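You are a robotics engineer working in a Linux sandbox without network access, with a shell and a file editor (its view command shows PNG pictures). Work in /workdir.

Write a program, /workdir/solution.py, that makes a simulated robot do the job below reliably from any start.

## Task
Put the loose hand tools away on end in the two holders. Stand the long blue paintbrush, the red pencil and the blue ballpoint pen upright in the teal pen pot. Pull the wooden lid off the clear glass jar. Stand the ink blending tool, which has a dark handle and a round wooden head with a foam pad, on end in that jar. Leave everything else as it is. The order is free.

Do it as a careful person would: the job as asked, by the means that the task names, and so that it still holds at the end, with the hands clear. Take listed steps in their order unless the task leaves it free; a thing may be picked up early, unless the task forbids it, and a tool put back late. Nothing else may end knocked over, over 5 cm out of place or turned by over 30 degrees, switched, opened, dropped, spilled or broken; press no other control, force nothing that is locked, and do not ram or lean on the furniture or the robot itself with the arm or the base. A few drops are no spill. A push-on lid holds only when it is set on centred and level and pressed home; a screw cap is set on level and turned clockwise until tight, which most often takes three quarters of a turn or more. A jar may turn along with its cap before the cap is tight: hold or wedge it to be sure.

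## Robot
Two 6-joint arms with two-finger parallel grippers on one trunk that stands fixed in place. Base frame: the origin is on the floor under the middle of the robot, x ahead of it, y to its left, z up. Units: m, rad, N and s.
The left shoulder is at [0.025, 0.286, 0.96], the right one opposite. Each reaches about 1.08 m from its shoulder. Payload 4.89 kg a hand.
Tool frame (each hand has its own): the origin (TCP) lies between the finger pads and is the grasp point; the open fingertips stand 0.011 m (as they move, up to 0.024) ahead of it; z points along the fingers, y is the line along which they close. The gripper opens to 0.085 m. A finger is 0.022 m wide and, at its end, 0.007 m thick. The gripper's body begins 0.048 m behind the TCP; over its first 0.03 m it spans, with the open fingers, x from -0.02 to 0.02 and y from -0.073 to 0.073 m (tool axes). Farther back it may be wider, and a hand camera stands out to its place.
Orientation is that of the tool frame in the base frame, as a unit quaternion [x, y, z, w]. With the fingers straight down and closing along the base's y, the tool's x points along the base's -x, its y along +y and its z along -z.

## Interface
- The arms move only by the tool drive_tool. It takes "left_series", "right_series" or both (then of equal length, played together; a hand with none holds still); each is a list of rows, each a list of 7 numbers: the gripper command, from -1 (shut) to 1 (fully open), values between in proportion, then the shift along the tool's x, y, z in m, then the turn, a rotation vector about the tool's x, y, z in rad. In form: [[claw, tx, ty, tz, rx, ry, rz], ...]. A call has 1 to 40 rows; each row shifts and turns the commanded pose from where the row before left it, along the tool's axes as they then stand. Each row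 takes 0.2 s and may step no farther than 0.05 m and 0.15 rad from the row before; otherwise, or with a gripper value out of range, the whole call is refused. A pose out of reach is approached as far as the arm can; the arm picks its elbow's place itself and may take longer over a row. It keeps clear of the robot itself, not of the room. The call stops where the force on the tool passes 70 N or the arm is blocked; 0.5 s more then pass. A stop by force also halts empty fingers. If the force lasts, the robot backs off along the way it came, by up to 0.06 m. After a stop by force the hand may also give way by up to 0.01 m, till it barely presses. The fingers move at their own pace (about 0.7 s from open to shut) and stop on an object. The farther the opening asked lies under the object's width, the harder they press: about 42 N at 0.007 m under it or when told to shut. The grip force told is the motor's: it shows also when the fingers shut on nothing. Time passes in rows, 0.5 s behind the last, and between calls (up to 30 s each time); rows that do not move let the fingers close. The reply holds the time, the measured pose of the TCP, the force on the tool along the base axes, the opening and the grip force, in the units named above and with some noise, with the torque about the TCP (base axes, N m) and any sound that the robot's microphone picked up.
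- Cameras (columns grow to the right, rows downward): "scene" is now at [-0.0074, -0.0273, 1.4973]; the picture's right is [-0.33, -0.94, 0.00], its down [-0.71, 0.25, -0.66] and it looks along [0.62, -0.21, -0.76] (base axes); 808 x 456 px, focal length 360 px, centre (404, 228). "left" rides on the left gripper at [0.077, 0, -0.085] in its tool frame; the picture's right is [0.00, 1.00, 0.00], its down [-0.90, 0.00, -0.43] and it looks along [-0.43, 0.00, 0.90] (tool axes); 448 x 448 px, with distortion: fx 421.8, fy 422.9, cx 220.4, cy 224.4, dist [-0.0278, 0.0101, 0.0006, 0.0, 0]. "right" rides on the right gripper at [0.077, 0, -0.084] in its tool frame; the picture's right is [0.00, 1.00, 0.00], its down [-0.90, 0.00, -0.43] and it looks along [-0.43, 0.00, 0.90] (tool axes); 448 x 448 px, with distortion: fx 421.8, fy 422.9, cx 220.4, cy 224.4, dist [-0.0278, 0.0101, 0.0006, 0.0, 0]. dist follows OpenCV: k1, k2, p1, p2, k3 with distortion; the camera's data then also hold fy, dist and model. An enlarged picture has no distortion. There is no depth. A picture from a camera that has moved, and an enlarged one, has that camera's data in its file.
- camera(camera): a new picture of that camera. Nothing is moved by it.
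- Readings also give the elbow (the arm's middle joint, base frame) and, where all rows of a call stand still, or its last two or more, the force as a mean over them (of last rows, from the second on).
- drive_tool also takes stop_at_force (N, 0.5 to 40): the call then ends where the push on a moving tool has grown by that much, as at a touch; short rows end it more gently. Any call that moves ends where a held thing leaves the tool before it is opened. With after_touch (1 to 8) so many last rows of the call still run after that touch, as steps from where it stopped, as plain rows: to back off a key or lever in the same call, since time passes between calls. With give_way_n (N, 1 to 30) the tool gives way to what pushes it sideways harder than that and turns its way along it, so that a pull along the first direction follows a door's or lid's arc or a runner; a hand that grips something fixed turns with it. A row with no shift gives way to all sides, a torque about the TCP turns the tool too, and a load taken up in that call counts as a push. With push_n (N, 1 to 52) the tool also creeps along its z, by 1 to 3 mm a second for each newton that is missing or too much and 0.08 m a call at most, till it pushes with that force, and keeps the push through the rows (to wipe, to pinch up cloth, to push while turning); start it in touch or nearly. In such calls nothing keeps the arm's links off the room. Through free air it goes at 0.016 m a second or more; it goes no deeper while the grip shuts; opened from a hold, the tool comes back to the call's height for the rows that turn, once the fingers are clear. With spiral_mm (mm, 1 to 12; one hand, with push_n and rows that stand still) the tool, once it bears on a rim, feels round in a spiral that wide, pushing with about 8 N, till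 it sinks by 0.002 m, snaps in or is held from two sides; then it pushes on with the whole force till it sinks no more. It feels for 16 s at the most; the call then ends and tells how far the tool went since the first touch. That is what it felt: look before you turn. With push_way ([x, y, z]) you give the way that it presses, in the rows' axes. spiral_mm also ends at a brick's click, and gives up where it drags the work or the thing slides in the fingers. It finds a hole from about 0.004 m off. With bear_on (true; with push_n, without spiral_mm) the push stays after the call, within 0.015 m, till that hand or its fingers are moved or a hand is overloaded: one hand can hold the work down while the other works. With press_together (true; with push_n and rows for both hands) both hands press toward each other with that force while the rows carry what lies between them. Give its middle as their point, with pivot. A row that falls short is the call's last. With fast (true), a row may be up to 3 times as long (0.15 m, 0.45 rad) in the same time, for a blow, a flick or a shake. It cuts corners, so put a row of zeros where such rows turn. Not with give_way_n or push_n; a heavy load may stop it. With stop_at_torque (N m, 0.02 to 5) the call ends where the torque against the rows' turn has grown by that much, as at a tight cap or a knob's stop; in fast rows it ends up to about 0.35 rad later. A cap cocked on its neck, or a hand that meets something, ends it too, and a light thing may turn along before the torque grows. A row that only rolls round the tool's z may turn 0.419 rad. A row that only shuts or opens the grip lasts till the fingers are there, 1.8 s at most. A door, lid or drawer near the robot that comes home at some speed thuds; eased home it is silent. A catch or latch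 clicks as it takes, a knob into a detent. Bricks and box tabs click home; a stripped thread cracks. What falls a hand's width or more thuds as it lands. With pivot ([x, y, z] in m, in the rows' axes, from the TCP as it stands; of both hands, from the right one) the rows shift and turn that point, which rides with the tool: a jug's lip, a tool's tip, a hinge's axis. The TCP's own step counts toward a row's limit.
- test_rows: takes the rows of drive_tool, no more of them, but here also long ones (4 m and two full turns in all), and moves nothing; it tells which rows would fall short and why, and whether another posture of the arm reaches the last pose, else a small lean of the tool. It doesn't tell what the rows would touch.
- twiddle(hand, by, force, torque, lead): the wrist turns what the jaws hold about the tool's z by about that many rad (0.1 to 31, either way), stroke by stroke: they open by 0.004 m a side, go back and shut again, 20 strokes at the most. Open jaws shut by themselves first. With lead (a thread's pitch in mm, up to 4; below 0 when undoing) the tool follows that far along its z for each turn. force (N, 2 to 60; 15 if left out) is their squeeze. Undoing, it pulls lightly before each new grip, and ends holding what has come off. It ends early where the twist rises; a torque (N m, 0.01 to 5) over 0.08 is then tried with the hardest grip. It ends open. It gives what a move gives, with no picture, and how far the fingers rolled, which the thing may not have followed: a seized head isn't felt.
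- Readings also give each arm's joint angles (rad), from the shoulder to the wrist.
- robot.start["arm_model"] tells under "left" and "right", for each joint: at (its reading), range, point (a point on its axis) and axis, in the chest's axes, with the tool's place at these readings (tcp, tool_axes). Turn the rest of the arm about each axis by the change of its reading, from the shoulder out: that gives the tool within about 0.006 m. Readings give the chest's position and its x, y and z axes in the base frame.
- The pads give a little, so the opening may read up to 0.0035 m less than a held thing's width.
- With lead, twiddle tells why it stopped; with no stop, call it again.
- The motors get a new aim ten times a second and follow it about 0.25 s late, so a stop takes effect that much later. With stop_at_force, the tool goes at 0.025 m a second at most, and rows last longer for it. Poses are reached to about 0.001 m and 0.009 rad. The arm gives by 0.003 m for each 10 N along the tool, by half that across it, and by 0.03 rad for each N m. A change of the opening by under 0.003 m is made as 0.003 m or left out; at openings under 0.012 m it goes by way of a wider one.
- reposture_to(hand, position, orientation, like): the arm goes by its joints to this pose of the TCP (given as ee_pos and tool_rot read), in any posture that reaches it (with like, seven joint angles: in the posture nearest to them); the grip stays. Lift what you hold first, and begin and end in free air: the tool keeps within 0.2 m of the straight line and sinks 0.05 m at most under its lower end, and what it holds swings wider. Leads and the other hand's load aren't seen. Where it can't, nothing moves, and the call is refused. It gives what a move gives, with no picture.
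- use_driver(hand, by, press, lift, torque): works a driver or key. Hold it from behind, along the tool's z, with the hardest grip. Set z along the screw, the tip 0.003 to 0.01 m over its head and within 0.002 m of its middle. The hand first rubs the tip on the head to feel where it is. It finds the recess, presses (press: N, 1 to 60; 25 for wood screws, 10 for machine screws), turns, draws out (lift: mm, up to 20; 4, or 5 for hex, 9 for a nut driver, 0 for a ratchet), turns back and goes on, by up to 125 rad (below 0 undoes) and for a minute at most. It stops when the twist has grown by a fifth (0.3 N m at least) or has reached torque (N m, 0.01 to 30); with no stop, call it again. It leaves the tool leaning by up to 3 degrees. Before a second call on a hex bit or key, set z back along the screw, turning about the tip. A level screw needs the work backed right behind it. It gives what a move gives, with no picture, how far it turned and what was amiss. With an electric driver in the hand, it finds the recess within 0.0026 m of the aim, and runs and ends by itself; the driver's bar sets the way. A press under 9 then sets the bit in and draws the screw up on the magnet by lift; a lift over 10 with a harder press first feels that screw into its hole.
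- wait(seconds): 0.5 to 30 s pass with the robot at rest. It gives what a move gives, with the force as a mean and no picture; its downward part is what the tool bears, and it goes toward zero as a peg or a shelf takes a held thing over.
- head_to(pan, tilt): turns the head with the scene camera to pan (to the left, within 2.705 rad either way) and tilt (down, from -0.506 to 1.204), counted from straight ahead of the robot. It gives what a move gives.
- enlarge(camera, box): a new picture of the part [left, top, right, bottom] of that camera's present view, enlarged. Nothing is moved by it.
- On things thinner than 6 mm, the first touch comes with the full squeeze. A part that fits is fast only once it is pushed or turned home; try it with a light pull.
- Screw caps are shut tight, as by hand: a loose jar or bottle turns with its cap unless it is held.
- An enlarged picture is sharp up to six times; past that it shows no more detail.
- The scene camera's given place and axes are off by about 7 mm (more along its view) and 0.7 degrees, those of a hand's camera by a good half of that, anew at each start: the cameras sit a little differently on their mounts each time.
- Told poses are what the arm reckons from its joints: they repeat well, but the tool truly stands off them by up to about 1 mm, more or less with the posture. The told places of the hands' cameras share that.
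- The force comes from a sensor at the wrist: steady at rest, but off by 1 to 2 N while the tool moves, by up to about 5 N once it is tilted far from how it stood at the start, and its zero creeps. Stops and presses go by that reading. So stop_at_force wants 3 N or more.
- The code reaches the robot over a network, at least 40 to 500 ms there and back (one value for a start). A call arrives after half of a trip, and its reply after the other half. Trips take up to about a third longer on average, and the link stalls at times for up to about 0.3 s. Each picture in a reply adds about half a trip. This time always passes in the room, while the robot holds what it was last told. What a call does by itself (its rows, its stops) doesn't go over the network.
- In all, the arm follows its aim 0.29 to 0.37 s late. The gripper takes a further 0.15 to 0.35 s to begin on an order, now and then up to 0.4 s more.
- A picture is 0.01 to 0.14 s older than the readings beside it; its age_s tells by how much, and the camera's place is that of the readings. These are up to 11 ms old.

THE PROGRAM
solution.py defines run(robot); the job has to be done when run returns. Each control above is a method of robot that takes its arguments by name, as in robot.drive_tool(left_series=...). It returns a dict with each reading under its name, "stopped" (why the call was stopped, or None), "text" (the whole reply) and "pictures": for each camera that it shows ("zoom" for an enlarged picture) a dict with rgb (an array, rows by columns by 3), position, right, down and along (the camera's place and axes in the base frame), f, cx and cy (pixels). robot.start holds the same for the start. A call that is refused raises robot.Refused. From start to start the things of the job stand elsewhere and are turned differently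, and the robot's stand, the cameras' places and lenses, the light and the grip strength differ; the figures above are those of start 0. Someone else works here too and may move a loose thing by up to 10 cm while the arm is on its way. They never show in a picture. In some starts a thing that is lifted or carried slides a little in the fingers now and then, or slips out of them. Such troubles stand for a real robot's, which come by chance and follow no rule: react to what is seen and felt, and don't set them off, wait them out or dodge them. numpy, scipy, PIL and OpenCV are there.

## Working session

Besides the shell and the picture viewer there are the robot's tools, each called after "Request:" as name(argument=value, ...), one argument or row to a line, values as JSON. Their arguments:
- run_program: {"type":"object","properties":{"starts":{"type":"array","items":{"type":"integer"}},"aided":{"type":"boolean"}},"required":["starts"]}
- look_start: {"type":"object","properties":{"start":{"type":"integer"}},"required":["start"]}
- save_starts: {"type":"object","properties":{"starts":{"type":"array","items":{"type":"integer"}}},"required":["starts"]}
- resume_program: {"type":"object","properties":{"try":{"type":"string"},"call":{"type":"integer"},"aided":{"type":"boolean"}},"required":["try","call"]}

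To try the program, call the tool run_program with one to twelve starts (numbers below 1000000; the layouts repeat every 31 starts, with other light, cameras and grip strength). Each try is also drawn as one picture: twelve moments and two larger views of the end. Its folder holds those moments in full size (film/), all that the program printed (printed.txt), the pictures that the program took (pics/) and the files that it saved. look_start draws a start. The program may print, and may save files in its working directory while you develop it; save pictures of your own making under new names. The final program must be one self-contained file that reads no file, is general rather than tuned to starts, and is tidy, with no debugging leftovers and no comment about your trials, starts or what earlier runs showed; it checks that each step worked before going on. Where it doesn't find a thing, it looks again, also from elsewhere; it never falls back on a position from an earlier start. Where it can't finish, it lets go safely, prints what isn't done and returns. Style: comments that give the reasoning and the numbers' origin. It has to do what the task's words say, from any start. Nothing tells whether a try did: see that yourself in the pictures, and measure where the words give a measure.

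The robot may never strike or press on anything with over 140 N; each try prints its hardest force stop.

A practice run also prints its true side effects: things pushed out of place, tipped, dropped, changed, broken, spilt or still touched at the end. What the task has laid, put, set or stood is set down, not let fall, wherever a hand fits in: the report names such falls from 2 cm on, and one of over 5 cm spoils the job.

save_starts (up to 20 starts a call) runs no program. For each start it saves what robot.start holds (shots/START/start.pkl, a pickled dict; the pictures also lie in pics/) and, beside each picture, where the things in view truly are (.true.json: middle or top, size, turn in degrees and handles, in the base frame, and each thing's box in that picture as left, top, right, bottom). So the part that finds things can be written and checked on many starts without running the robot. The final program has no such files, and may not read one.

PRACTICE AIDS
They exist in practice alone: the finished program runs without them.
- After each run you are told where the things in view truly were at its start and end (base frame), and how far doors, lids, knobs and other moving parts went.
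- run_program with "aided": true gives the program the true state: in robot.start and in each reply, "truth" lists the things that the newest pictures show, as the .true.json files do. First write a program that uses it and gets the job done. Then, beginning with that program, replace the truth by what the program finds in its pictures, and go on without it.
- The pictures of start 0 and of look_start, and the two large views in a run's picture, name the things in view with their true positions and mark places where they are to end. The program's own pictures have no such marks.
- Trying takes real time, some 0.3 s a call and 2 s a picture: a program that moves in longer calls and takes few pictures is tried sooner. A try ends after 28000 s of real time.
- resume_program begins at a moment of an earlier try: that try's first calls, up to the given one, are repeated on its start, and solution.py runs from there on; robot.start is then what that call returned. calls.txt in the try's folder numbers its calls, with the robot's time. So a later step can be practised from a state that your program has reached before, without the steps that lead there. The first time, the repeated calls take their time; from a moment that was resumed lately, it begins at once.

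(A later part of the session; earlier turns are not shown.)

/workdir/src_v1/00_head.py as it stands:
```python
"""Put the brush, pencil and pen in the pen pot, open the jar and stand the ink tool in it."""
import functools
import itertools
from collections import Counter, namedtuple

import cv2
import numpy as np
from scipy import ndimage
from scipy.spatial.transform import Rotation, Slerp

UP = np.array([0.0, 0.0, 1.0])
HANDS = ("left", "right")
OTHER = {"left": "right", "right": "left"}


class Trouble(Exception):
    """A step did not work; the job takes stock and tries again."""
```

View /workdir/runs/048_start548/film.png

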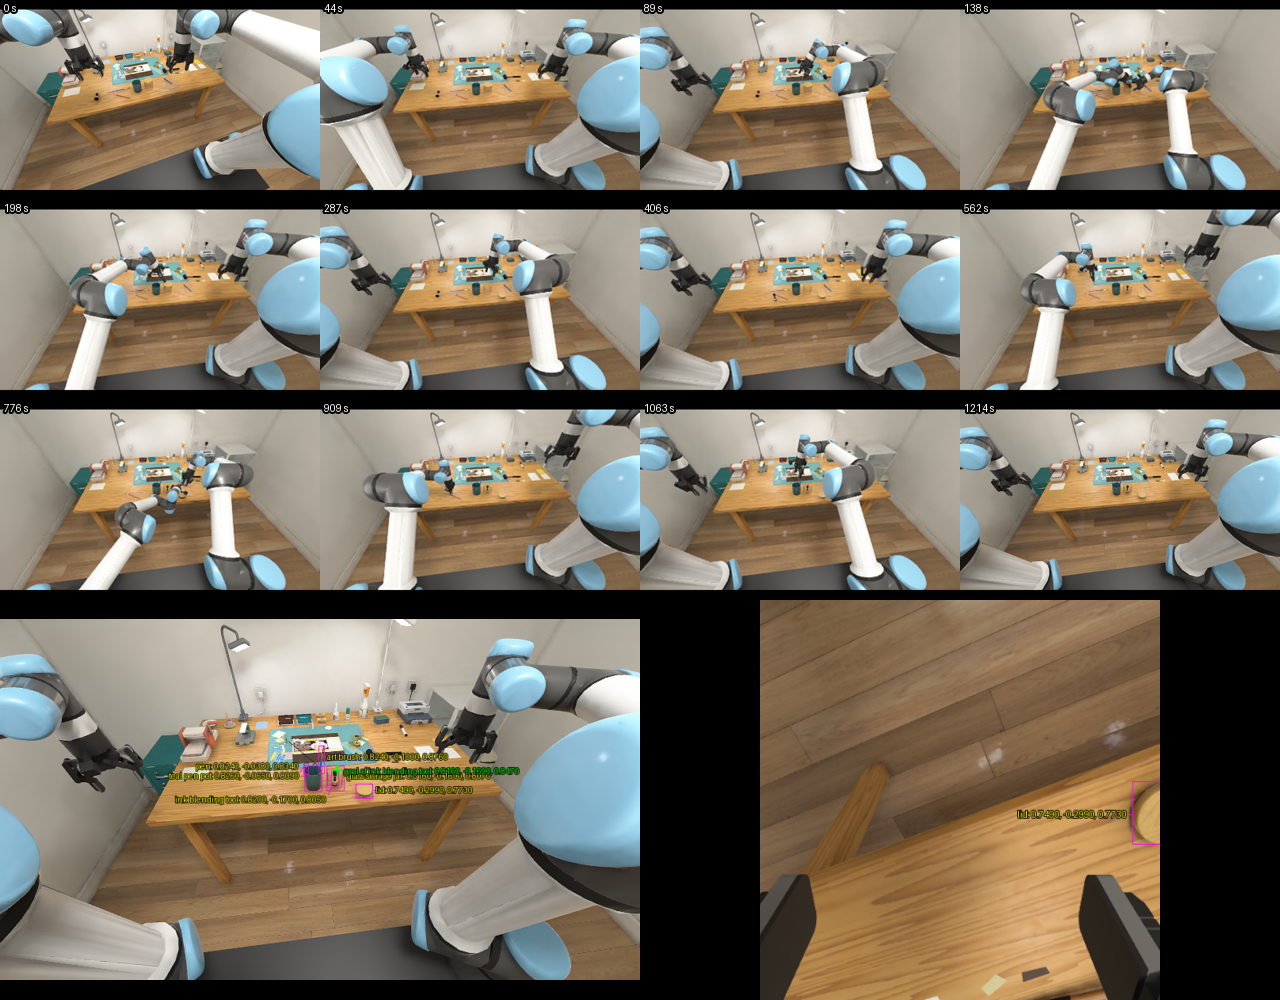

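```bash
cd /workdir && wc -l src/*.py && cat src/50_plan.py
```

```text
    25 src/00_head.py
   106 src/10_geometry.py
   131 src/20_arm.py
   110 src/25_things.py
   348 src/30_motion.py
   426 src/40_vision.py
   434 src/50_plan.py
   335 src/60_eyes.py
   416 src/70_job.py
  2331 total
# ---------------------------------------------------------------------------------------------
# Plans. Each lists the ways to do a step, drops those out of reach or too tight, and takes the
# cheapest. A cost of 1 is about one joint at its limit, or a bare touch with something.
# ---------------------------------------------------------------------------------------------

EMPTY = np.zeros((0, 4))
BETWEEN_PADS = np.array([[0, 0, ahead, 0.011] for ahead in (0.01, -0.003, -0.016, -0.03)])      # as spheres
HOVER = 0.045           # the hand takes its last look from this height over a tool
TILTS = (0.0, -0.3, 0.3, -0.6, 0.6)     # of a hand that picks; more would bring its body to the table
SIDE_RUN = 0.09         # the side hand starts this far back, with its fingertips clear of the jar
PULL = 0.035            # the lid's plug is 0.01 m long
LID_DROP = HEIGHT["closed jar"] - HEIGHT["lid"]     # from its seat on the jar to the table
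TAKE_RUN = 0.075        # a hand that takes a tool over starts this far back, clear of its top

# The jar is carried just clear of the lying rods, which are 0.01 m thick. Only if there is no such
# way, it goes over the lid and the lying ink tool (0.032 m), or else over the pot.
LIFTS = (0.018, 0.045, 0.112)

# How far the fingertips reach down a can that is taken from above. On the closed jar they stay
# 0.003 m above the glass, and on the lying lid 0.007 m above the table, which lets them tilt.
GRIP_DEPTH = {"closed jar": LID_RIM - 0.003, "jar": 0.022, "lid": HEIGHT["lid"] - 0.007}

# A grip on a lying tool, `along` from its foot and tilted toward that.
Pinch = namedtuple("Pinch", "hand along tilt flip")
Taking = namedtuple("Taking", "hand hold roll")
Handover = namedtuple("Handover", "pinch offer taking")
Insertion = namedtuple("Insertion", "cost above down leaned away choice")
Carry = namedtuple("Carry", "hand grip way lift")
Opening = namedtuple("Opening", "carry side")


def tightness(gap):
    """A cost that grows from 0 at a gap of 0.03 m to 1 at a touch."""
    return np.clip(1 - gap / 0.03, 0, 1) ** 2


def with_least_lift(plan):
    """What a planning function gives for the least lift of the jar at which it finds a way, or None."""
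    return next(filter(None, map(plan, LIFTS)), None)


def working_opening(tool, along):
    """The opening with which the fingers go round a tool: 0.012 m to spare on either side."""
    return 2 * tool.radius(along) + 0.024


def release_opening(tool):
    """In the jar there is room for only 0.004 m a side."""
    return 2 * tool.radius(tool.grip) + (0.008 if tool.holder == "jar" else 0.022)


def pick_pose(tool, line, pinch):
    """The hand on a lying tool, with the pads' lowest corner 0.001 m over the table."""
    point = tool.point(line, pinch.along)
    pose = reaching(point, azimuth_of(-line.axis), pinch.tilt, pinch.flip)
    # A tilted pad meets the tool as far from its lower edge as from its end.
    inset = (point[2] - TABLE - 0.001) / (np.cos(pinch.tilt) + abs(np.sin(pinch.tilt)))
    pose = shifted(pose, (PAD_HALF_WIDTH - inset) * np.sign(pinch.tilt) * pinch.flip * pose[:3, 0])
    return backed(pose, tip_ahead(2 * tool.radius(pinch.along)) - inset)


def deep_hold(tool, slant):
    """The line of a tool, in the hand's frame, that crosses the middle of the pads at this angle."""
    axis = -np.array([np.sin(slant), 0, np.cos(slant)])
    return Line((tip_ahead(2 * tool.radius(tool.grip)) - tool.depth) * UP - tool.grip * axis, axis)


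def holding(line, held, roll):
    """The hand that has a tool on this line, given its line in the hand's frame.

    `roll` turns the hand about the tool; at 0 the fingers close along a level line.
    """
    level, roll = unit(np.cross(UP + [1e-6, 0, 0], line.axis)), np.asarray(roll)[..., None]
    across = np.cos(roll) * level + np.sin(roll) * np.cross(line.axis, level)
    closing = np.cross(held.axis, np.cross([0, 1, 0], held.axis))
    return make_pose(line.foot, across, line.axis) @ np.linalg.inv(make_pose(held.foot, closing, held.axis))


class Planner:
    """Chooses hands, grips and places."""

    def __init__(self, rig):
        self.rig, self.room = rig, rig.room
        self.whim = 0.0         # chance in the costs, so that a step that failed is tried another way

    def rate(self, hand, stages, least=0.008, **how):
        """The cost of moves, each given by the same stages; infinite where one is not possible."""
        q, gap = self.rig.assess(hand, np.stack(np.broadcast_arrays(*stages), -3), **how)
        gap = gap.min(-1)
        cost = self.rig.arms[hand].strain(q).max(-1) + tightness(gap)
        cost = cost + self.whim * self.rig.random.random(gap.shape)
        unwound = np.ptp(q[..., 5], axis=-1) < np.pi    # the last joint cannot pass its limit
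        return np.where((gap >= least) & unwound, cost, np.inf)

    def effort(self, hand, poses, near=None):
        """A small cost for turning the joints far from where they are, or from another pose."""
        arm = self.rig.arms[hand]
        start = self.rig.joints(hand) if near is None else arm.inverse(near)[0]
        return 0.1 * np.abs(arm.inverse(poses)[0] - start).max(-1)

    def viewpoints(self, hand, points, distances, slants, ignore=(), extra=None):
        """Poses in which the hand's camera looks at these points, each with its cost.

        `slants` are the angles of the line of sight from straight down. `extra` adds a cost for
        the lines of sight.
        """
        azimuth, slant, distance, flip = combinations(circle(24), slants, distances, (1, -1))
        sight = np.sin(slant)[:, None] * heading(azimuth) - np.cos(slant)[:, None] * UP
        eye = (points.min(0) + points.max(0)) / 2 - distance[:, None] * sight
        poses = reaching(eye, azimuth, slant + flip * SQUINT, flip)
        poses = shifted(poses, -poses[:, :3, :3] @ CAMERA_PLACE)
        cost = self.rate(hand, [poses], 0.025, opening=FULL_OPENING) + self.effort(hand, poses) + 0.5 * slant
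        usable = np.flatnonzero(np.isfinite(cost))
        if not len(usable):
            return []
        share = np.linspace(0.03, 0.9, 24)[:, None, None]
        rays = points + share * (eye[usable, None, None] - points)
        centres, radii = self.rig.body(OTHER[hand], loaded=False)
        blocked = self.room.things_gap(rays, ignore) < 0.005
        blocked |= np.any(np.linalg.norm(rays[..., None, :] - centres, axis=-1) < radii + 0.005, -1)
        cost = cost[usable] + 6 * blocked.any(1).mean(-1) + distance[usable]
        if extra:
            cost += extra(sight[usable])
        return list(zip(cost, poses[usable]))

    def leanings(self, tool):
        """For 12 directions of leaning a rod in the pot: the best place for its foot, the turn and a cost.

        A rod that leans from the middle of the smooth floor slides to the far wall, to a lean of 34
        degrees. One that stands at the wall rolls round the rim. So its foot goes part of the way
        toward the rim that it is leaned on; less far where another rod is in the way.
        """
        pot, inside = self.room.cans["pot"], self.room.inside("pot")
        rim = pot.height - FLOOR
        out = BORE - tool.radius(rim) - rim * np.tan(tool.lean + np.array([0, 0.05, 0.1, 0.15]))
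        # The rim's place is known to about 0.002 m. The first rod is leaned that much too far, so
        # that it does not fall on the rim. That nudges the pot, so later ones are let go short of it.
        lean = np.arctan((BORE - tool.radius(rim) - out + (-0.0015 if inside else 0.0025)) / rim)
        toward = heading(circle(12))[:, None]
        foot = pot.centre + FLOOR * UP + out[:, None] * toward
        # The rods go to different sides. The first leans neither into the hands' way in nor, should
        # it slide, out of their reach: across the table, away from the arm that has farther to come.
        cost = 5 * (lean - lean[0]) + (not inside) * (1 - toward[..., 1] * np.sign(pot.centre[1]))
        for _, line in map(self.room.tools.get, inside):
            cost = cost + np.maximum(toward @ unit(line.axis * [1, 1, 0]) + 0.5, 0)
        others = [name for name in [*self.room.cans, *self.room.tools] if name not in inside]
        for angle in (0 * lean[:, None], lean[:, None] / 2, lean[:, None]):
            points = tool.points(Line(foot, np.cos(angle) * UP + np.sin(angle) * toward), 40)
            gap = self.room.things_gap(points, others) - tool.radius(np.linspace(0, tool.length, 40))
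            cost = cost + np.clip(1 - gap.min(-1) / 0.008, 0, 2) ** 2
        best = np.arange(12), np.argmin(cost, 1)
        return foot[best], (lean[:, None] * np.cross(UP, toward))[best], cost[best]

    def insertion(self, hand, tool, held, near=None, choice=None):
        """The cheapest way to stand a held tool in its holder. An earlier choice stays while it is good."""
        holder = self.room.cans[tool.holder]
        if tool.holder == "jar":
            # The fingers reach into the jar too. It is they that have to be in its middle.
            roll, offset = combinations(circle(24), (0, 0.003, 0.006))
            toward = unit(holding(Line(holder.centre, UP), held, roll)[:, :3, 2] * [1, 1, 0])
            foot, lean, cost = holder.centre + FLOOR * UP + offset[:, None] * toward, 0 * toward, offset
        else:
            roll, index = combinations(circle(24), np.arange(12))
            foot, lean, cost = (values[index] for values in self.leanings(tool))
        down = holding(Line(foot, UP), held, roll)
        leaned = turned(down, lean, foot)
        # The foot has to come in clear even if the tool has slid unseen to the end of the grip.
        above = shifted(down, (self.room.top(tool.holder) + tool.spare - TABLE) * UP)
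        away = shifted(down, TAKE_RUN * UP) if tool.holder == "jar" else backed(leaned, TAKE_RUN)
        halfway = shifted(down, (above - down)[:, :3, 3] / 2)
        # The spheres are 0.002 m too fat. That is spent only on a tool that has swung in the hand.
        least = 0.001 if near is None else -0.002
        cost = cost + self.rate(hand, [above, halfway, down, leaned, away], least, load=BETWEEN_PADS,
                                opening=release_opening(tool), ignore=[tool.name], other=False)
        if near is not None:
            cost = cost + self.effort(hand, above, near)
        still_good = choice is not None and cost[choice] < cost.min() + 0.6 + self.whim
        best = choice if still_good else np.argmin(cost)
        return Insertion(cost[best], above[best], down[best], leaned[best], away[best], best)

    def free_lines(self, tool, heights, rises):
        """Lines over the bare strip, with the foot at these heights and rising at these angles."""
        spots = self.room.spots(0.05)
        index, yaw, height, rise = combinations(np.arange(len(spots)), circle(12), heights, rises)
        axis = np.cos(rise)[:, None] * heading(yaw) + np.sin(rise)[:, None] * UP
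        foot = spots[index] - tool.length / 2 * axis * [1, 1, 0] + (tool.girth + height)[:, None] * UP
        points = tool.points(Line(foot, axis), 6)
        free = np.all(self.room.things_gap(points, [tool.name]) > tool.girth + 0.02, -1)
        free &= np.all((points[..., 0] > self.room.edge + 0.04) & (points[..., 0] < self.room.back), -1)
        return part_of(Line(foot, axis), free)

    def rate_round(self, hand, tool, along, stages, **how):
        """The cost of moves with the open fingers round a tool, wherever the other arm is."""
        how = {"opening": working_opening(tool, along), "load": EMPTY, **how}
        return self.rate(hand, stages, ignore=[tool.name], other=False, **how)

    def pinches(self, tool, line):
        """The ways to pick a lying tool up, each with its cost, the cheapest first."""
        options = []
        for pinch in itertools.starmap(Pinch, itertools.product(HANDS, tool.pinches, TILTS, (1, -1))):
            pose = pick_pose(tool, line, pinch)
            cost = self.rate_round(pinch.hand, tool, pinch.along, [shifted(pose, HOVER * UP), pose], low=True)
            if np.isfinite(cost):
                options.append((cost + abs(pinch.tilt) + 15 * abs(pinch.along - tool.pinches[0]), pinch))
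        return sorted(options)

    def takings(self, hand, tool, lines, rolls):
        """The ways to take a tool deep from these lines and on to its holder, with poses and costs."""
        options = []
        for hold in (deep_hold(tool, slant) for slant in tool.slants):
            onward = self.insertion(hand, tool, hold).cost
            for roll in rolls if np.isfinite(onward) else ():
                poses = holding(lines, hold, roll)
                cost = self.rate_round(hand, tool, tool.grip, [backed(poses, TAKE_RUN), poses])
                # The pen lies with its clip to the side, and a pad that bears on the clip holds it badly.
                cost = cost + 1.5 * (tool is PEN) * np.cos(roll) ** 2
                options.append((Taking(hand, hold, roll), poses, onward + cost))
        return options

    def way_out(self, tool, line):
        """The shift that draws a standing tool clear along its axis, and out of its holder."""
        rise = 0.025 + HEIGHT[tool.holder] * (tool.name in self.room.inside(tool.holder))
        return rise * line.axis / line.axis[2] + 0.005 * UP

    def taking(self, tool, line):
        """How to take a standing tool, or None."""
        options = []
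        for hand in HANDS:
            for taking, pose, cost in self.takings(hand, tool, line, circle(12)):
                stages = [backed(pose, TAKE_RUN / 2), pose, shifted(pose, self.way_out(tool, line))]
                # No second rod may come between the pads.
                cost += self.rate_round(hand, tool, tool.grip, stages, load=BETWEEN_PADS)
                options.append((cost, taking))
        cost, taking = min(options, key=lambda option: option[0], default=(np.inf, None))
        return taking if np.isfinite(cost) else None

    def offers(self, tool, line, pinch, lines):
        """The poses in which a hand offers a tool on these lines, and their costs.

        A pinched tool may slip and roll on, so near, low and away from the table's edge is safest.
        """
        pick, middles, arm = pick_pose(tool, line, pinch), tool.middle(lines), self.rig.arms[pinch.hand]
        held = line_to_local(pick, line)
        poses = holding(lines, held, np.pi * (pinch.flip < 0))
        cost = self.rate_round(pinch.hand, tool, pinch.along, [backed(poses, HOVER), poses])
        # If something is in the direct way, the tool has to be carried over it.
        usable = np.isfinite(cost)
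        q = np.linspace(arm.inverse(shifted(pick, HOVER * UP))[0], arm.inverse(poses[usable])[0], 5)[1:]
        centres, radii = arm.spheres(q, np.vstack([tool.spheres(held), gripper_spheres(2 * tool.girth)]))
        gap = np.min(self.room.things_gap(centres, [tool.name]) - radii, -1)
        cost[usable] += gap.min(0) < np.minimum(gap[-1], self.rig.MARGIN)
        way = 1.5 * flat_distance(middles, tool.middle(line)) + 2.5 * self.effort(pinch.hand, poses, pick)
        brink = np.clip(1 - (middles[:, 0] - self.room.edge) / 0.13, 0, 1)
        return poses, cost + way + 4 * (middles[:, 2] - TABLE) + 1.5 * brink

    def handover(self, tool, line):
        """How one hand picks a lying tool up and the other takes it from there, or None.

        The table leaves the fingertips only 0.003 m of a rod to pinch, too little for a safe
        carry. So that grip is used for a short, low way, and the other hand's deep one for the rest.
        """
        lines = self.free_lines(tool, (0.035, 0.09), (0.0, 0.4, 0.8))
        pinches = [(cost, pinch) for cost, pinch in self.pinches(tool, line)
                   if tool.grip - pinch.along > 0.05]       # leaves room for the other hand
        best = np.inf, None
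        for giver in HANDS:
            own = [(cost, pinch) for cost, pinch in pinches if pinch.hand == giver][:8]
            options = self.takings(OTHER[giver], tool, lines, circle(4)) if own else []
            if not options:
                continue
            takings, takes, take_costs = zip(*options)
            offers, offer_costs = zip(*(self.offers(tool, line, pinch, lines) for _, pinch in own))
            offers, takes = np.array(offers), np.array(takes)
            costs = (np.array([[cost] for cost, _ in own]) + offer_costs)[:, None] + take_costs
            # Last, the two arms have to keep clear of each other.
            order = np.argsort(costs, axis=None)[:min(np.isfinite(costs).sum(), 6000)]
            for start in range(0, len(order), 300):
                giving, taking, index = np.unravel_index(order[start:start + 300], costs.shape)
                total = costs[giving, taking, index]
                if total[0] >= best[0]:
                    break
                offer, take = offers[giving, index], takes[taking, index]
                gap = self.between_arms(giver, [offer, backed(offer, HOVER)], [take, backed(take, TAKE_RUN)],
                                        working_opening(tool, tool.pinches[0]))
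                total = np.where(gap > 0.008, total + tightness(gap), np.inf)
                pick = np.argmin(total)
                if total[pick] < best[0]:
                    best = total[pick], Handover(own[giving[pick]][1], offer[pick], takings[taking[pick]])
        return best[1]

    def laying(self, hand, tool, held):
        """A pose that lays a held tool on a free part of the table, in both hands' reach, or None."""
        lines = self.free_lines(tool, (0.0,), (0.0, 0.25, 0.6, 1.0, np.pi / 2))
        rise = lines.axis[:, 2] * ((lines.axis[:, 2] < 0.99) | (tool is not INK))       # it stands by itself
        crowding = np.clip(1 - self.room.free_radius(tool.points(lines, 6)).min(-1) / 0.08, 0, 1)
        poses = np.concatenate([holding(lines, held, roll) for roll in (0, np.pi)])
        aside = np.abs(tool.middle(lines)[:, 1])
        cost = (np.tile(4 * rise + 2 * crowding + aside, 2) + 2.5 * self.effort(hand, poses)
                + self.rate(hand, [shifted(poses, HOVER * UP), poses], low=True))
        return poses[np.argmin(cost)] if np.isfinite(cost).any() else None

    def top_grips(self, hand, name):
        """Poses that take the jar or the lid from above, and their costs, the cheapest first."""
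        can = self.room.cans[name]
        azimuth, tilt, flip = combinations(circle(18), (0.0, 0.25, 0.5), (1, -1))
        tips = can.centre + (can.height - GRIP_DEPTH[self.room.kind(name)]) * UP
        poses = backed(reaching(tips, azimuth, tilt, flip), tip_ahead(2 * CAN_RADIUS))
        cost = self.rate_top(hand, poses, name) + tilt + np.where((tilt == 0) & (flip == -1), np.inf, 0)
        order = [index for index in np.argsort(cost) if np.isfinite(cost[index])]
        return poses[order], cost[order]

    def rate_top(self, hand, poses, name="jar"):
        return self.rate(hand, [backed(poses, 0.085), shifted(poses, PULL * UP), poses],
                         opening=FULL_OPENING, load=EMPTY, ignore=[name], low=name == "lid", other=False)

    def jar_way(self, hand, grip, start, goal, lift):
        """The points of the cheapest way for the jar, which keeps its turn, at this lift; or None."""
        if flat_distance(start, goal) < 0.001:
            return [start]
        step, own = 0.0125, ["jar"] + self.room.inside("jar")
        points = np.vstack([start, goal, table_grid(*self.room.region(start, np.inf), step).reshape(-1, 3)])
        under = [name for name in [*self.room.cans, *self.room.tools]
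                 if self.room.top(name) < TABLE + lift - 0.005]
        room = np.minimum(self.room.free_radius(points, own + under),
                          self.room.things_gap(points + (HEIGHT["jar"] + lift) * UP, own)) - CAN_RADIUS
        # Close to its ends the way may be as tight as they are.
        need = np.min(room[:2] - 0.002 + 0.15 * flat_distance(points[:, None], points[:2]), 1)
        usable = room >= np.minimum(need, 0.012)
        points, room = points[usable], room[usable]
        over_things = self.room.free_radius(points, own) - CAN_RADIUS < np.minimum(room, 0.01)
        poses = shifted(grip, points - start + lift * UP)
        cost = (1 + over_things + 3 * np.clip(1 - room / 0.04, 0, 2) ** 2
                + self.rate(hand, [poses], opening=FULL_OPENING, load=EMPTY, ignore=own, other=False))
        pairs = spatial.KDTree(points).query_pairs(2.3 * step, output_type="ndarray").T
        weights = flat_distance(*points[pairs]) * cost[pairs].sum(0) + 1e-9
        graph = sparse.coo_matrix((weights, pairs), (len(points), len(points)))
        _, onward = dijkstra(graph, directed=False, indices=1, return_predecessors=True)
        way = [0]
        while onward[way[-1]] >= 0:
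            way.append(onward[way[-1]])
        return list(points[way]) if way[-1] == 1 else None

    def opening(self, lift):
        """How to open the jar: one hand takes the lid from above, the other the glass from the side.

        If both cannot get at it where it stands, the upper hand first carries it between them.
        """
        home = self.room.cans["jar"].centre
        spots = self.room.spots(0.025)
        room = self.room.free_radius(spots, ["jar"]) - CAN_RADIUS
        spots, room = np.vstack([home, spots[room > 0.015]]), np.append(1, room[room > 0.015])
        carrying = 0.6 + flat_distance(spots, home) + np.clip(1 - room / 0.04, 0, 1) / 2
        carrying[0] = 0
        index, azimuth, tilt = combinations(np.arange(len(spots)), circle(24), (1.31, 1.2))
        sides = backed(reaching(spots[index] + 0.047 * UP, azimuth, tilt), 0.005)
        best = np.inf, None
        for top_hand in HANDS:
            side_hand = OTHER[top_hand]
            grips, grip_cost = self.top_grips(top_hand, "jar")
            if not len(grips):
                continue
            costs = carrying[index] + self.rate(side_hand, [backed(sides, SIDE_RUN), sides],
                                                opening=FULL_OPENING, ignore=["jar"], other=False)
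            for choice in np.argsort(costs)[:150]:
                if costs[choice] + grip_cost[0] >= best[0]:
                    break
                spot, side = spots[index[choice]], sides[choice]
                tops = shifted(grips, spot - home)
                gap = self.between_arms(top_hand, [tops, shifted(tops, PULL * UP)],
                                        [side, backed(side, SIDE_RUN)])
                total = costs[choice] + grip_cost + self.rate_top(top_hand, tops) + tightness(gap)
                total[gap < 0.004] = np.inf
                pick = np.argmin(total)
                if total[pick] < best[0] and (way := self.jar_way(top_hand, grips[pick], home, spot, lift)):
                    best = total[pick], Opening(Carry(top_hand, grips[pick], way, lift), side)
        return best[1]

    def between_arms(self, hand, stages, other_stages, opening=FULL_OPENING):
        """The least gap between the arms, each in any of its stages, for stacks of such moves."""
        def body(name, poses):
            arm = self.rig.arms[name]
            centres, radii = arm.spheres(arm.inverse(np.stack(poses, -3))[0], gripper_spheres(opening))
            return centres.reshape(*centres.shape[:-3], -1, 3), np.tile(radii, len(poses))

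        return spheres_gap(*body(hand, stages), *body(OTHER[hand], other_stages))

    def lid_rest(self, hand, grip, start, lane):
        """A pose for laying the lid on the table, near by but away from all else, or None.

        `grip` is the pose that the hand would have if the lid lay on the table at `start`.
        `lane` leads from the jar's own place to where it is now, and stays free.
        """
        spots = self.room.spots(0.015)
        apart = self.room.things_gap(spots + 0.005 * UP)
        room = np.minimum(self.room.free_radius(spots), apart - 0.01)
        for a, b in zip(lane, lane[1:]):
            room = np.minimum(room, segment_distance(spots, a, b) - CAN_RADIUS)
        apart = np.minimum(apart, flat_distance(spots, lane[0]) - CAN_RADIUS)
        usable = np.flatnonzero(room > CAN_RADIUS + 0.012)
        index, turn = combinations(usable, (0, -0.7, 0.7, -1.4, 1.4))
        poses = shifted(turned(grip, turn[:, None] * UP, start), spots[index] - start)
        stages = [shifted(poses, (LID_DROP + PULL) * UP), poses]
        cost = self.rate(hand, stages, low=True, opening=FULL_OPENING, load=EMPTY)
        cost += 3 * np.clip(1 - apart[index] / 0.14, 0, 1) ** 2
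        cost += 5 * flat_distance(spots[index], start) + 0.1 * np.abs(turn)
        return poses[np.argmin(cost)] if np.isfinite(cost).any() else None

    def lid_grip(self):
        """The hand and the pose that take the lid off the table, or None."""
        options = [(cost, hand, grip) for hand in HANDS for grip, cost in zip(*self.top_grips(hand, "lid"))]
        return min(options, key=lambda option: option[0])[1:] if options else None

    def jar_place(self, home):
        """The jar's old place or, if something has got there, a free one well within 0.05 m; or None."""
        aside, azimuth = combinations((0, 0.012, 0.024, 0.036), circle(12))
        spots = home + aside[:, None] * heading(azimuth)
        gap = self.room.things_gap(spots + 0.005 * UP, ["jar"] + self.room.inside("jar")) - CAN_RADIUS
        free = (gap > 0.004) & (spots[:, 0] >= min(home[0], self.room.edge + CAN_RADIUS))
        return spots[free][np.argmin(aside[free])] if free.any() else None

    def jar_move(self, goal, lift):
        """How to carry the jar to a place at this lift, or None."""
        start, options = self.room.cans["jar"].centre, []
        for hand in HANDS:
            grips, cost = self.top_grips(hand, "jar")
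            if len(grips):
                cost = cost + self.rate_top(hand, shifted(grips, goal - start)) + self.effort(hand, grips)
                options += [(cost[index], hand, grips[index]) for index in np.flatnonzero(np.isfinite(cost))]
        for _, hand, grip in sorted(options, key=lambda option: option[0])[:20]:
            if way := self.jar_way(hand, grip, start, goal, lift):
                return Carry(hand, grip, way, lift)
        return None
```

```bash
cd /workdir && cat src/25_things.py && cat src/00_head.py
```

```text
# ---------------------------------------------------------------------------------------------
# The things of the job. Their sizes were measured in close pictures; no place is assumed.
# ---------------------------------------------------------------------------------------------

TABLE = 0.76            # height of the table top
CAN_RADIUS = 0.04       # of pot, jar and lid alike
BORE = 0.0365           # inner radius of pot and jar
FLOOR = 0.004           # height of their floors
HEIGHT = {"pot": 0.098, "jar": 0.094, "closed jar": 0.11, "lid": 0.026}
LID_RIM = 0.016         # the part of the lid that stands out of the jar; the rest is its plug

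BLUE, RED, DARK, GREY, TEAL, LID_WOOD, NAVY, IN_VIEW = range(8)     # the layers of a picture

# Where a tool is: the end that goes down in the holder, and the way from there to its top.
Line = namedtuple("Line", "foot axis")
# An upright cylinder on the table. A solid one has a bore below 0.
Can = namedtuple("Can", "centre height bore")


def table_grid(low, high, step):
    """Points of the table between two corners, as rows by columns."""
    x, y = np.meshgrid(np.arange(low[0], high[0], step), np.arange(low[1], high[1], step), indexing="ij")
    return np.stack([x, y, np.full(x.shape, TABLE)], -1)


def on_table(xy):
    xy = np.asarray(xy, float)[..., :2]
    return np.concatenate([xy, np.full(xy.shape[:-1] + (1,), TABLE)], -1)


def line_to_base(pose, line):
    return Line(to_base(pose, line.foot), to_base(pose, line.axis) - pose[..., :3, 3])


def line_to_local(pose, line):
    return Line(to_local(pose, line.foot), to_local(pose, line.axis + pose[..., :3, 3]))


def stands(line):
    return bool(np.all(line.axis[..., 2] > 0.7))


def part_of(lines, index):
    return Line(lines.foot[index], lines.axis[index])


class Tool:
    """A hand tool as a round body with bands of colour, given in mm from its foot.

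    outline: rows of distance and radius.
    bands: rows of start, end, layer and weight, the main colour first.
    pinches: where one hand may pick it off the table, the best place first.
    grip: where the other takes it over, far enough up to stand it in the holder.
    depth: how far behind the fingertips that point then is (the pads are 37 mm long).
    slants: the angles that it may then make with the fingers.
    slope: its angle as it lies. lean: its angle in the pot, at which its foot does not slide.
    """

    def __init__(self, name, holder, outline, bands, pinches, grip, depth=16, slants=(0.55, 0.85),
                 slope=0.0, lean=0.19):
        self.name, self.holder, self.slope, self.lean = name, holder, slope, lean
        self.outline = np.array(outline) / 1000
        self.bands = [(start / 1000, end / 1000, layer, weight) for start, end, layer, weight in bands]
        self.pinches, self.grip, self.depth = np.array(pinches) / 1000, grip / 1000, depth / 1000
        self.slants = sorted({sign * slant for slant in slants for sign in (-1, 1)})
        self.length, self.girth = self.outline.max(0)
        self.colour = bands[0][2]
        self.spare = max(0.025, self.length - self.grip)        # how far it can slide down in the grip

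    def radius(self, along):
        return np.interp(along, *self.outline.T)

    def point(self, line, along):
        return line.foot + np.asarray(along)[..., None] * line.axis

    def middle(self, line):
        return self.point(line, self.length / 2)

    def points(self, line, count=12):
        """Points along its axis; for a stack of lines, along the last axis but one."""
        return line.foot[..., None, :] + np.linspace(0, self.length, count)[:, None] * line.axis[..., None, :]

    def spheres(self, line):
        return np.column_stack([self.points(line), self.radius(np.linspace(0, self.length, 12))])

    def lying(self, middle, yaw):
        """The line of the tool at rest on the table."""
        axis = np.cos(self.slope) * heading(yaw) - np.sin(self.slope) * UP
        foot = np.asarray(middle) - self.length / 2 * axis
        foot[..., 2] = TABLE + self.girth
        return Line(foot, axis)


# The ink tool stands on its foam. It is shorter than the jar, so only fingers that come from above
# can put it in, and a deeper grip would bring their knuckles onto the rim. It lies on its head and
# the bulb of its handle, hence the slope.
INK = Tool("ink blending tool", "jar", [(0, 16), (27, 16), (29, 8), (38, 5.5), (68, 11.7), (76, 8), (79, 4)],
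           [(42, 78, BLUE, 1)], pinches=(16, 68), grip=68, depth=12, slants=(0.0, 0.15), slope=0.07)
# The pen goes in tip down, the pencil point up, and the brush bristles up, so that they are not bent.
PEN = Tool("pen", "pot", [(0, 1), (18, 4.7), (134, 4.8), (142, 3)],
           [(53, 134, BLUE, 1), (18, 53, DARK, 1), (5, 18, GREY, 0.7)], pinches=(48, 28, 66, 130), grip=122)
PENCIL = Tool("pencil", "pot", [(0, 3.5), (157, 3.8), (172, 0.5)],
              [(23, 157, RED, 1), (9, 23, GREY, 1), (0, 9, RED, 1)], pinches=(65, 35, 12, 100, 145), grip=138)
BRUSH = Tool("paintbrush", "pot", [(0, 1.6), (140, 4.5), (165, 4), (170, 3), (210, 3), (225, 1)],
             [(0, 165, BLUE, 1), (165, 196, GREY, 1)], pinches=(85, 55, 30, 140, 185), grip=155, lean=0.105)

# The brush is top-heavy and the likeliest to slide. It goes in while it has the pot to itself.
TOOLS = (INK, BRUSH, PEN, PENCIL)


"""Put the brush, pencil and pen in the pen pot, open the jar and stand the ink tool in it."""
import contextlib
import functools
import itertools
from collections import Counter, defaultdict, namedtuple

import cv2
import numpy as np
from scipy import ndimage, sparse, spatial
from scipy.sparse.csgraph import dijkstra
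from scipy.spatial.transform import Rotation, Slerp

UP = np.array([0.0, 0.0, 1.0])
HANDS = ("left", "right")
OTHER = {"left": "right", "right": "left"}


class Trouble(Exception):
    """A step did not work; the job takes stock and tries again."""


class NoWay(Trouble):
    """A move was not begun, for want of a clear way."""
```

```bash
cd /workdir && cat src/30_motion.py
```

```text
# ---------------------------------------------------------------------------------------------
# The room as the planner knows it, and the moves through it.
# ---------------------------------------------------------------------------------------------

CLUTTER = 0.05          # the mallet, the tallest thing near the bare strip, is 0.04 m high
MOST_MOVE = 0.1         # by which someone else may move a loose thing at any time


def box_gap(beside, above):
    """The signed distance to a solid, from those to its side and to its top."""
    return np.hypot(np.maximum(beside, 0), np.maximum(above, 0)) + np.minimum(np.maximum(beside, above), 0)


class Room:
    """The table and what stands or lies on it."""

    def __init__(self):
        # The things of the job are on a bare strip between the table's front edge and the craft
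        # things behind. Until the survey has measured both, all ahead counts as cluttered table.
        self.edge = self.back = 0.45
        self.cans = {}              # a Can for "pot", "jar" and, once it is off, "lid"
        self.tools = {}             # a Tool and its Line by name

    def inside(self, holder):
        """The names of the tools that stand in a holder."""
        if holder not in self.cans:
            return []
        return [name for name, (tool, line) in self.tools.items() if tool.holder == holder
                and stands(line) and flat_distance(line.foot, self.cans[holder].centre) < CAN_RADIUS]

    def put_can(self, name, centre, closed=False):
        """Enter a can's place. What stands in it has moved with it."""
        for inside in self.inside(name):
            tool, line = self.tools[inside]
            self.tools[inside] = tool, Line(line.foot + on_table(centre) - self.cans[name].centre, line.axis)
        bore = -1 if closed or name == "lid" else BORE
        self.cans[name] = Can(on_table(centre), HEIGHT["closed jar" if closed else name], bore)

    def jar_is_open(self):
        return "jar" in self.cans and self.cans["jar"].bore > 0

    def kind(self, name):
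        """The name under which a can's height and looks are listed."""
        return "closed jar" if name == "jar" and not self.jar_is_open() else name

    def top(self, name):
        """How high a tool reaches, or a can with what stands in it."""
        if name in self.tools:
            tool, line = self.tools[name]
            return max(z + radius for _, _, z, radius in tool.spheres(line))
        return max([TABLE + self.cans[name].height, *map(self.top, self.inside(name))])

    def in_doubt(self, centres, radii, names):
        """Which spheres are where one of these cans may be, if it has been moved unseen."""
        doubt = np.zeros(centres.shape[:-1], bool)
        for name in names:
            near = flat_distance(centres, self.cans[name].centre) - radii < CAN_RADIUS + MOST_MOVE
            doubt |= near & (centres[..., 2] - radii < self.top(name) + 0.01)
        return doubt

    def ground_gap(self, centres):
        x, z = centres[..., 0], centres[..., 2] - TABLE
        return np.minimum(box_gap(self.edge - x, z), box_gap(self.back - x, z - CLUTTER))

    def things_gap(self, centres, ignore=()):
        gap = np.full(centres.shape[:-1], 1.0)
        for name, can in self.cans.items():
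            if name not in ignore:
                out = flat_distance(centres, can.centre)
                beside = np.maximum(out - CAN_RADIUS, can.bore - out)
                gap = np.minimum(gap, box_gap(beside, centres[..., 2] - TABLE - can.height))
        for name, (tool, line) in self.tools.items():
            if name not in ignore:
                ends = tool.point(line, [tool.girth / 2, tool.length - tool.girth / 2])
                gap = np.minimum(gap, segment_distance(centres, *ends) - tool.girth)
        return gap

    def free_radius(self, points, ignore=()):
        """How far these points of the table are from the borders of the strip and all that is on it."""
        points = on_table(points) + 0.005 * UP
        gap = np.minimum(points[..., 0] - self.edge, self.back - points[..., 0])
        for name, can in self.cans.items():
            if name not in ignore:
                gap = np.minimum(gap, flat_distance(points, can.centre) - CAN_RADIUS)
        return np.minimum(gap, self.things_gap(points, ignore))

    def region(self, near, reach):
        """The corners of the part within reach of a point where the job's things can be.

        That is the strip, as far to each side as the arms work, and as far behind it as someone
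        may have moved them.
        """
        low, high = (self.edge - 0.01, -0.76), (self.back + MOST_MOVE, 0.5)
        near = np.clip(near[:2], low, high)
        return np.maximum(near - reach, low), np.minimum(near + reach, high)

    def spots(self, step):
        """A grid of points on the strip, as far to each side as the arms work in comfort."""
        return table_grid((self.edge + 0.05, -0.72), (self.back - 0.04, 0.46), step).reshape(-1, 3)


class Rig:
    """Both arms: their readings, what they hold, and planned moves."""

    ROW_SHIFT, ROW_TURN, MOST_ROWS = 0.045, 0.135, 40     # a tenth under drive_tool's limits
    MARGIN = 0.025                                        # kept to the room on free moves

    def __init__(self, robot, room):
        self.robot, self.room = robot, room
        self.reading = robot.start
        chest = np.array(robot.start["chest position"])
        self.arms = {hand: Arm(robot.start["arm_model"][hand], chest) for hand in HANDS}
        self.asked = {hand: self.width(hand) for hand in HANDS}       # the opening asked for
        self.load = {hand: np.zeros((0, 4)) for hand in HANDS}        # held thing, as spheres
        self.random = np.random.default_rng(0)

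    def pose(self, hand):
        pose = np.eye(4)
        pose[:3, :3] = Rotation.from_quat(self.reading[hand + "_tool_rot"]).as_matrix()
        pose[:3, 3] = self.reading[hand + "_ee_pos"]
        return pose

    def joints(self, hand):
        return np.array(self.reading[hand + "_joint angles"])[[0, 1, 3, 4, 5, 6]]

    def width(self, hand):
        return min(self.reading[hand + "_grip_width"], FULL_OPENING)

    def force(self, hand):
        return np.array(self.reading[hand + "_wrist_force"])

    def body(self, hand, q=None, loaded=True):
        """The spheres of an arm, at these joint angles or as it stands, with or without what it holds."""
        on_tool = np.vstack([gripper_spheres(self.width(hand))] + loaded * [self.load[hand]])
        return self.arms[hand].spheres(self.joints(hand) if q is None else q, on_tool)

    def clearance(self, hand, q, opening=None, load=None, ignore=(), low=False, other=True):
        """The least gap between the arm at these joint angles and anything else.

        `low` is for poses in which the fingers and the load are meant to be at the table.
        """
        load = self.load[hand] if load is None else load
        gripper = gripper_spheres(self.width(hand) if opening is None else opening)
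        centres, radii = self.arms[hand].spheres(q, np.vstack([load, gripper]))
        first = len(load) + FINGER_SPHERES if low else 0
        gap = np.min(self.room.things_gap(centres, ignore) - radii, -1)
        gap = np.minimum(gap, (self.room.ground_gap(centres) - radii)[..., first:].min(-1))
        # The head lies within 0.2 m of the base's z, and the shoulders' beam reaches 0.17 m ahead.
        # Only the upper arm comes nearer. The hand has no business under the table top either.
        beam = box_gap(centres[..., 0] - 0.17, centres[..., 2] - 1.0)
        trunk = np.minimum(np.linalg.norm(centres[..., :2], axis=-1) - 0.2, beam) - radii
        on_tool = len(load) + len(gripper)
        gap = np.minimum(gap, np.minimum(trunk[..., :on_tool].min(-1), trunk[..., -WRIST_SPHERES:].min(-1)))
        gap = np.minimum(gap, centres[..., :on_tool, 2].min(-1) - TABLE + 0.02)
        if other:
            gap = np.minimum(gap, spheres_gap(centres, radii, *self.body(OTHER[hand])))
        return gap

    def assess(self, hand, poses, **how):
        """Joint angles and clearance for poses; the clearance is -1 where out of reach."""
        q, reachable = self.arms[hand].inverse(poses)
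        gap = np.full(reachable.shape, -1.0)
        if reachable.any():
            gap[reachable] = self.clearance(hand, q[reachable], **how)
        return q, gap

    def series(self, hand, rows):
        """Rows of shift and turn as the robot takes them, at the opening asked for."""
        claw = float(np.clip(2 * self.asked[hand] / FULL_OPENING - 1, -1, 1))
        return {hand + "_series": [[claw] + [float(value) for value in row] for row in rows]}

    def drive(self, hand, rows, **options):
        """Play rows of shift and turn. Returns why they were stopped, if they were."""
        for first in range(0, len(rows), self.MOST_ROWS):
            series = self.series(hand, rows[first:first + self.MOST_ROWS])
            self.reading = self.robot.drive_tool(**series, **options)
            if self.reading["stopped"]:
                return self.reading["stopped"]
        return None

    def follow(self, hand, path, pace=1.0, **options):
        """Go along a path of poses that starts where the hand is, easing in and out."""
        steps = np.linalg.norm(rows_along(path).reshape(-1, 2, 3), axis=-1) / [self.ROW_SHIFT, self.ROW_TURN]
        along = np.concatenate([[0], np.cumsum(steps.max(-1) / pace + 1e-9)])
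        weights = [0.3, 0.7] + [1.0] * max(int(np.ceil(along[-1] - 2)), 0) + [0.7, 0.3]
        marks = np.minimum(np.cumsum([0] + weights) / sum(weights), 1) * along[-1]
        poses = np.tile(np.eye(4), (len(marks), 1, 1))
        poses[:, :3, 3] = np.stack([np.interp(marks, along, column) for column in path[:, :3, 3].T], -1)
        poses[:, :3, :3] = Slerp(along, Rotation.from_matrix(path[:, :3, :3]))(marks).as_matrix()
        return self.drive(hand, rows_along(poses), **options)

    def line(self, hand, goal, pace=1.0, **options):
        return self.follow(hand, straight(self.pose(hand), goal), pace, **options)

    def glide(self, hand, goal, pace=0.3):
        """Go straight to a pose where nothing should be in the way."""
        stopped = self.line(hand, goal, pace)
        if stopped:
            raise Trouble(f"the {hand} arm was stopped: {stopped}")

    def feel(self, hand, goal, last):
        """Go straight toward a pose, creeping over the last stretch. Tells if a touch stopped it.

        The force reading is 2 N off in motion, so 5 N is the least that is surely a touch. A
        stop comes 0.35 s late, which at this creep is 0.002 m.
        """
        way = goal[:3, 3] - self.pose(hand)[:3, 3]
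        near = shifted(goal, -last * unit(way))
        if np.linalg.norm(way) > last + 0.003 and self.line(hand, near, 0.12, stop_at_force=7):
            return True
        return bool(self.line(hand, goal, 0.025, stop_at_force=5))

    def grip(self, hand, opening):
        """Drive the fingers toward an opening and return the width that they stop at."""
        self.asked[hand] = opening
        self.drive(hand, np.zeros((2, 6)))
        return self.width(hand)

    def ways(self, hand, start, goal, slides, cans):
        """Paths of joint angles that keep clear, the best first.

        They do so too with the load shifted in the hand by any of `slides`. The best are simple,
        and go little sideways where one of `cans` may have been moved to: the wrist would not
        feel that it pushes one along.
        """
        arm = self.arms[hand]
        loads = [self.load[hand] + np.append(slide, 0) for slide in [np.zeros(3), *slides]]

        def gaps(q):
            return np.stack([self.clearance(hand, q, load=load) for load in loads], -1)

        ends, at_ends = arm.forward(np.array([start, goal])), gaps(np.array([start, goal]))

        def through(*corners):
            return np.vstack([np.linspace(a, b, int(np.abs(b - a).max() / 0.025) + 2)[:-1]
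                              for a, b in zip(corners, corners[1:])] + [corners[-1]])

        def clear(*corners, over_table=True):
            q = through(*corners)
            path = arm.forward(q)
            # A load stays over the table if it can, so that a slip does not lose it.
            if len(self.load[hand]) and over_table:
                ahead = to_base(path, self.load[hand][:, :3].mean(0))[:, 0]
                at_least = min(self.room.edge + 0.04, *to_base(ends, self.load[hand][:, :3].mean(0))[:, 0])
                if ahead.min() < at_least - 0.005:
                    return False
            # Close to its ends a path may be as tight as they are.
            gone = np.linalg.norm(path[:, None, :3, 3] - ends[:, :3, 3], axis=-1)
            need = np.minimum(self.MARGIN, np.min(at_ends + 0.15 * gone[..., None], axis=1)) - 0.003
            return np.all(gaps(q) >= need)

        def raised(q, by):
            pose = arm.forward(q)
            inward = unit((arm.base - pose[:3, 3]) * [1, 1, 0])
            vias, reachable = arm.inverse(shifted(pose, by * UP + np.outer([0, 0.05, 0.12], inward)))
            return list(vias[reachable][:1])

        def sweep(vias):
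            centres, radii = self.body(hand, through(start, *vias, goal))
            steps = flat_distance(centres[1:], centres[:-1]) * self.room.in_doubt(centres[1:], radii, cans)
            return steps.max(-1).sum() // 0.02          # a push of under 0.02 m does no harm

        simple = [[]]
        for by in (0.05, 0.1, 0.16, 0.24):
            first, last = raised(start, by), raised(goal, by)
            simple += [raised((start + goal) / 2, by), first, last, first + last]
        simple.sort(key=sweep)
        yield from (through(start, *vias, goal) for vias in simple if clear(start, *vias, goal))

        # Else a tree of clear ways grows from either end, toward chance postures, until they meet.
        trees = [[start]], [[goal]]
        for attempt in range(1500):
            own, other = trees[attempt % 2], trees[1 - attempt % 2]
            target = start + self.random.random() * (goal - start)
            target += self.random.normal(0, 0.3 + attempt / 1500, 6)
            branch = min(own, key=lambda branch: np.linalg.norm(branch[-1] - target))
            node = branch[-1] + self.random.uniform(0.05, 0.6) * unit(target - branch[-1])
            node = np.clip(node, *arm.limits.T)
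            check = functools.partial(clear, over_table=attempt < 700)
            if not check(branch[-1], node):
                continue
            own.append(branch + [node])
            meeting = min(other, key=lambda branch: np.linalg.norm(branch[-1] - node))
            if check(node, meeting[-1]):
                corners = (own[-1] + meeting[::-1])[::1 - 2 * (attempt % 2)]
                short = [0]
                while short[-1] < len(corners) - 1:         # cut the corners that can be cut
                    short.append(next(to for to in range(len(corners) - 1, 0, -1)
                                      if to == short[-1] + 1 or check(corners[short[-1]], corners[to])))
                yield through(*(corners[index] for index in short))

    def travel(self, hand, goal, pace=1.0, slides=(), low=False):
        """Go to a pose through free air, by the first way that the robot too finds no fault with.

        The hand comes down among the cans from above and feels its way. `low` takes the simplest
        way instead, for a load that may slip and must not fall far.
        """
        arm, cans = self.arms[hand], [] if low else list(self.room.cans)
        start, (end, reachable) = arm.inverse(self.pose(hand))[0], arm.inverse(goal)
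        for q in itertools.islice(self.ways(hand, start, end, slides, cans), 12 if reachable else 0):
            path = arm.forward(q)
            marks = np.unique(np.linspace(0, len(path) - 1, self.MOST_ROWS).round().astype(int))
            verdict = self.robot.test_rows(**self.series(hand, rows_along(path[marks])))
            if "would fall short" not in verdict["text"]:
                break
        else:
            raise NoWay(f"no clear way for the {hand} arm")
        entry = np.flatnonzero(~self.room.in_doubt(*self.body(hand, q), cans).any(-1)).max(initial=0)
        # The force reading drifts by up to 5 N as the hand tilts; twice that is surely a touch.
        for part, guard in ((path[:entry + 1], {}), (path[entry:], {"stop_at_force": 10})):
            if len(part) > 1 and (stopped := self.follow(hand, part, pace, **guard)):
                raise Trouble(f"the {hand} arm was stopped: {stopped}")
        miss = np.linalg.norm(self.pose(hand)[:3, 3] - goal[:3, 3])
        if miss > 0.02:
            raise Trouble(f"the {hand} arm fell {miss:.2f} m short")

    def park(self, hand):
        """Go to the side, where the arm is out of the head's view and the other arm's way."""
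        side = self.arms[hand].side
        goal = reaching(np.array([0.53, side * 0.49, 1.1]), np.pi + side * 0.4)
        if np.abs(self.pose(hand) - goal).max() > 0.04:
            self.travel(hand, goal)

    def park_both(self):
        """The arm that is in the other's way goes first."""
        try:
            self.park("left")
        except Trouble:
            self.park("right")
            self.park("left")
        self.park("right")

    def draw_clear(self, hand):
        """Go a short straight way, up or back along the fingers, whichever keeps clearest."""
        start = self.pose(hand)
        goals = [shifted(backed(start, back), up * UP)
                 for back, up in ((0, 0.07), (0.08, 0), (0.06, 0.04), (0, 0))]
        gaps = [np.minimum(self.assess(hand, straight(start, goal))[1], 0.03) for goal in goals]
        self.line(hand, goals[np.argmax([gap.min() + gap.mean() for gap in gaps])], 0.2)


def spheres_gap(centres, radii, other_centres, other_radii):
    """The least gap between two sets of spheres, or between those of two stacks of sets."""
    squared = (dot(centres, centres)[..., None] + dot(other_centres, other_centres)[..., None, :]
               - 2 * centres @ np.swapaxes(other_centres, -1, -2))
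    return np.min(np.sqrt(np.maximum(squared, 0)) - radii[:, None] - other_radii, axis=(-1, -2))
```

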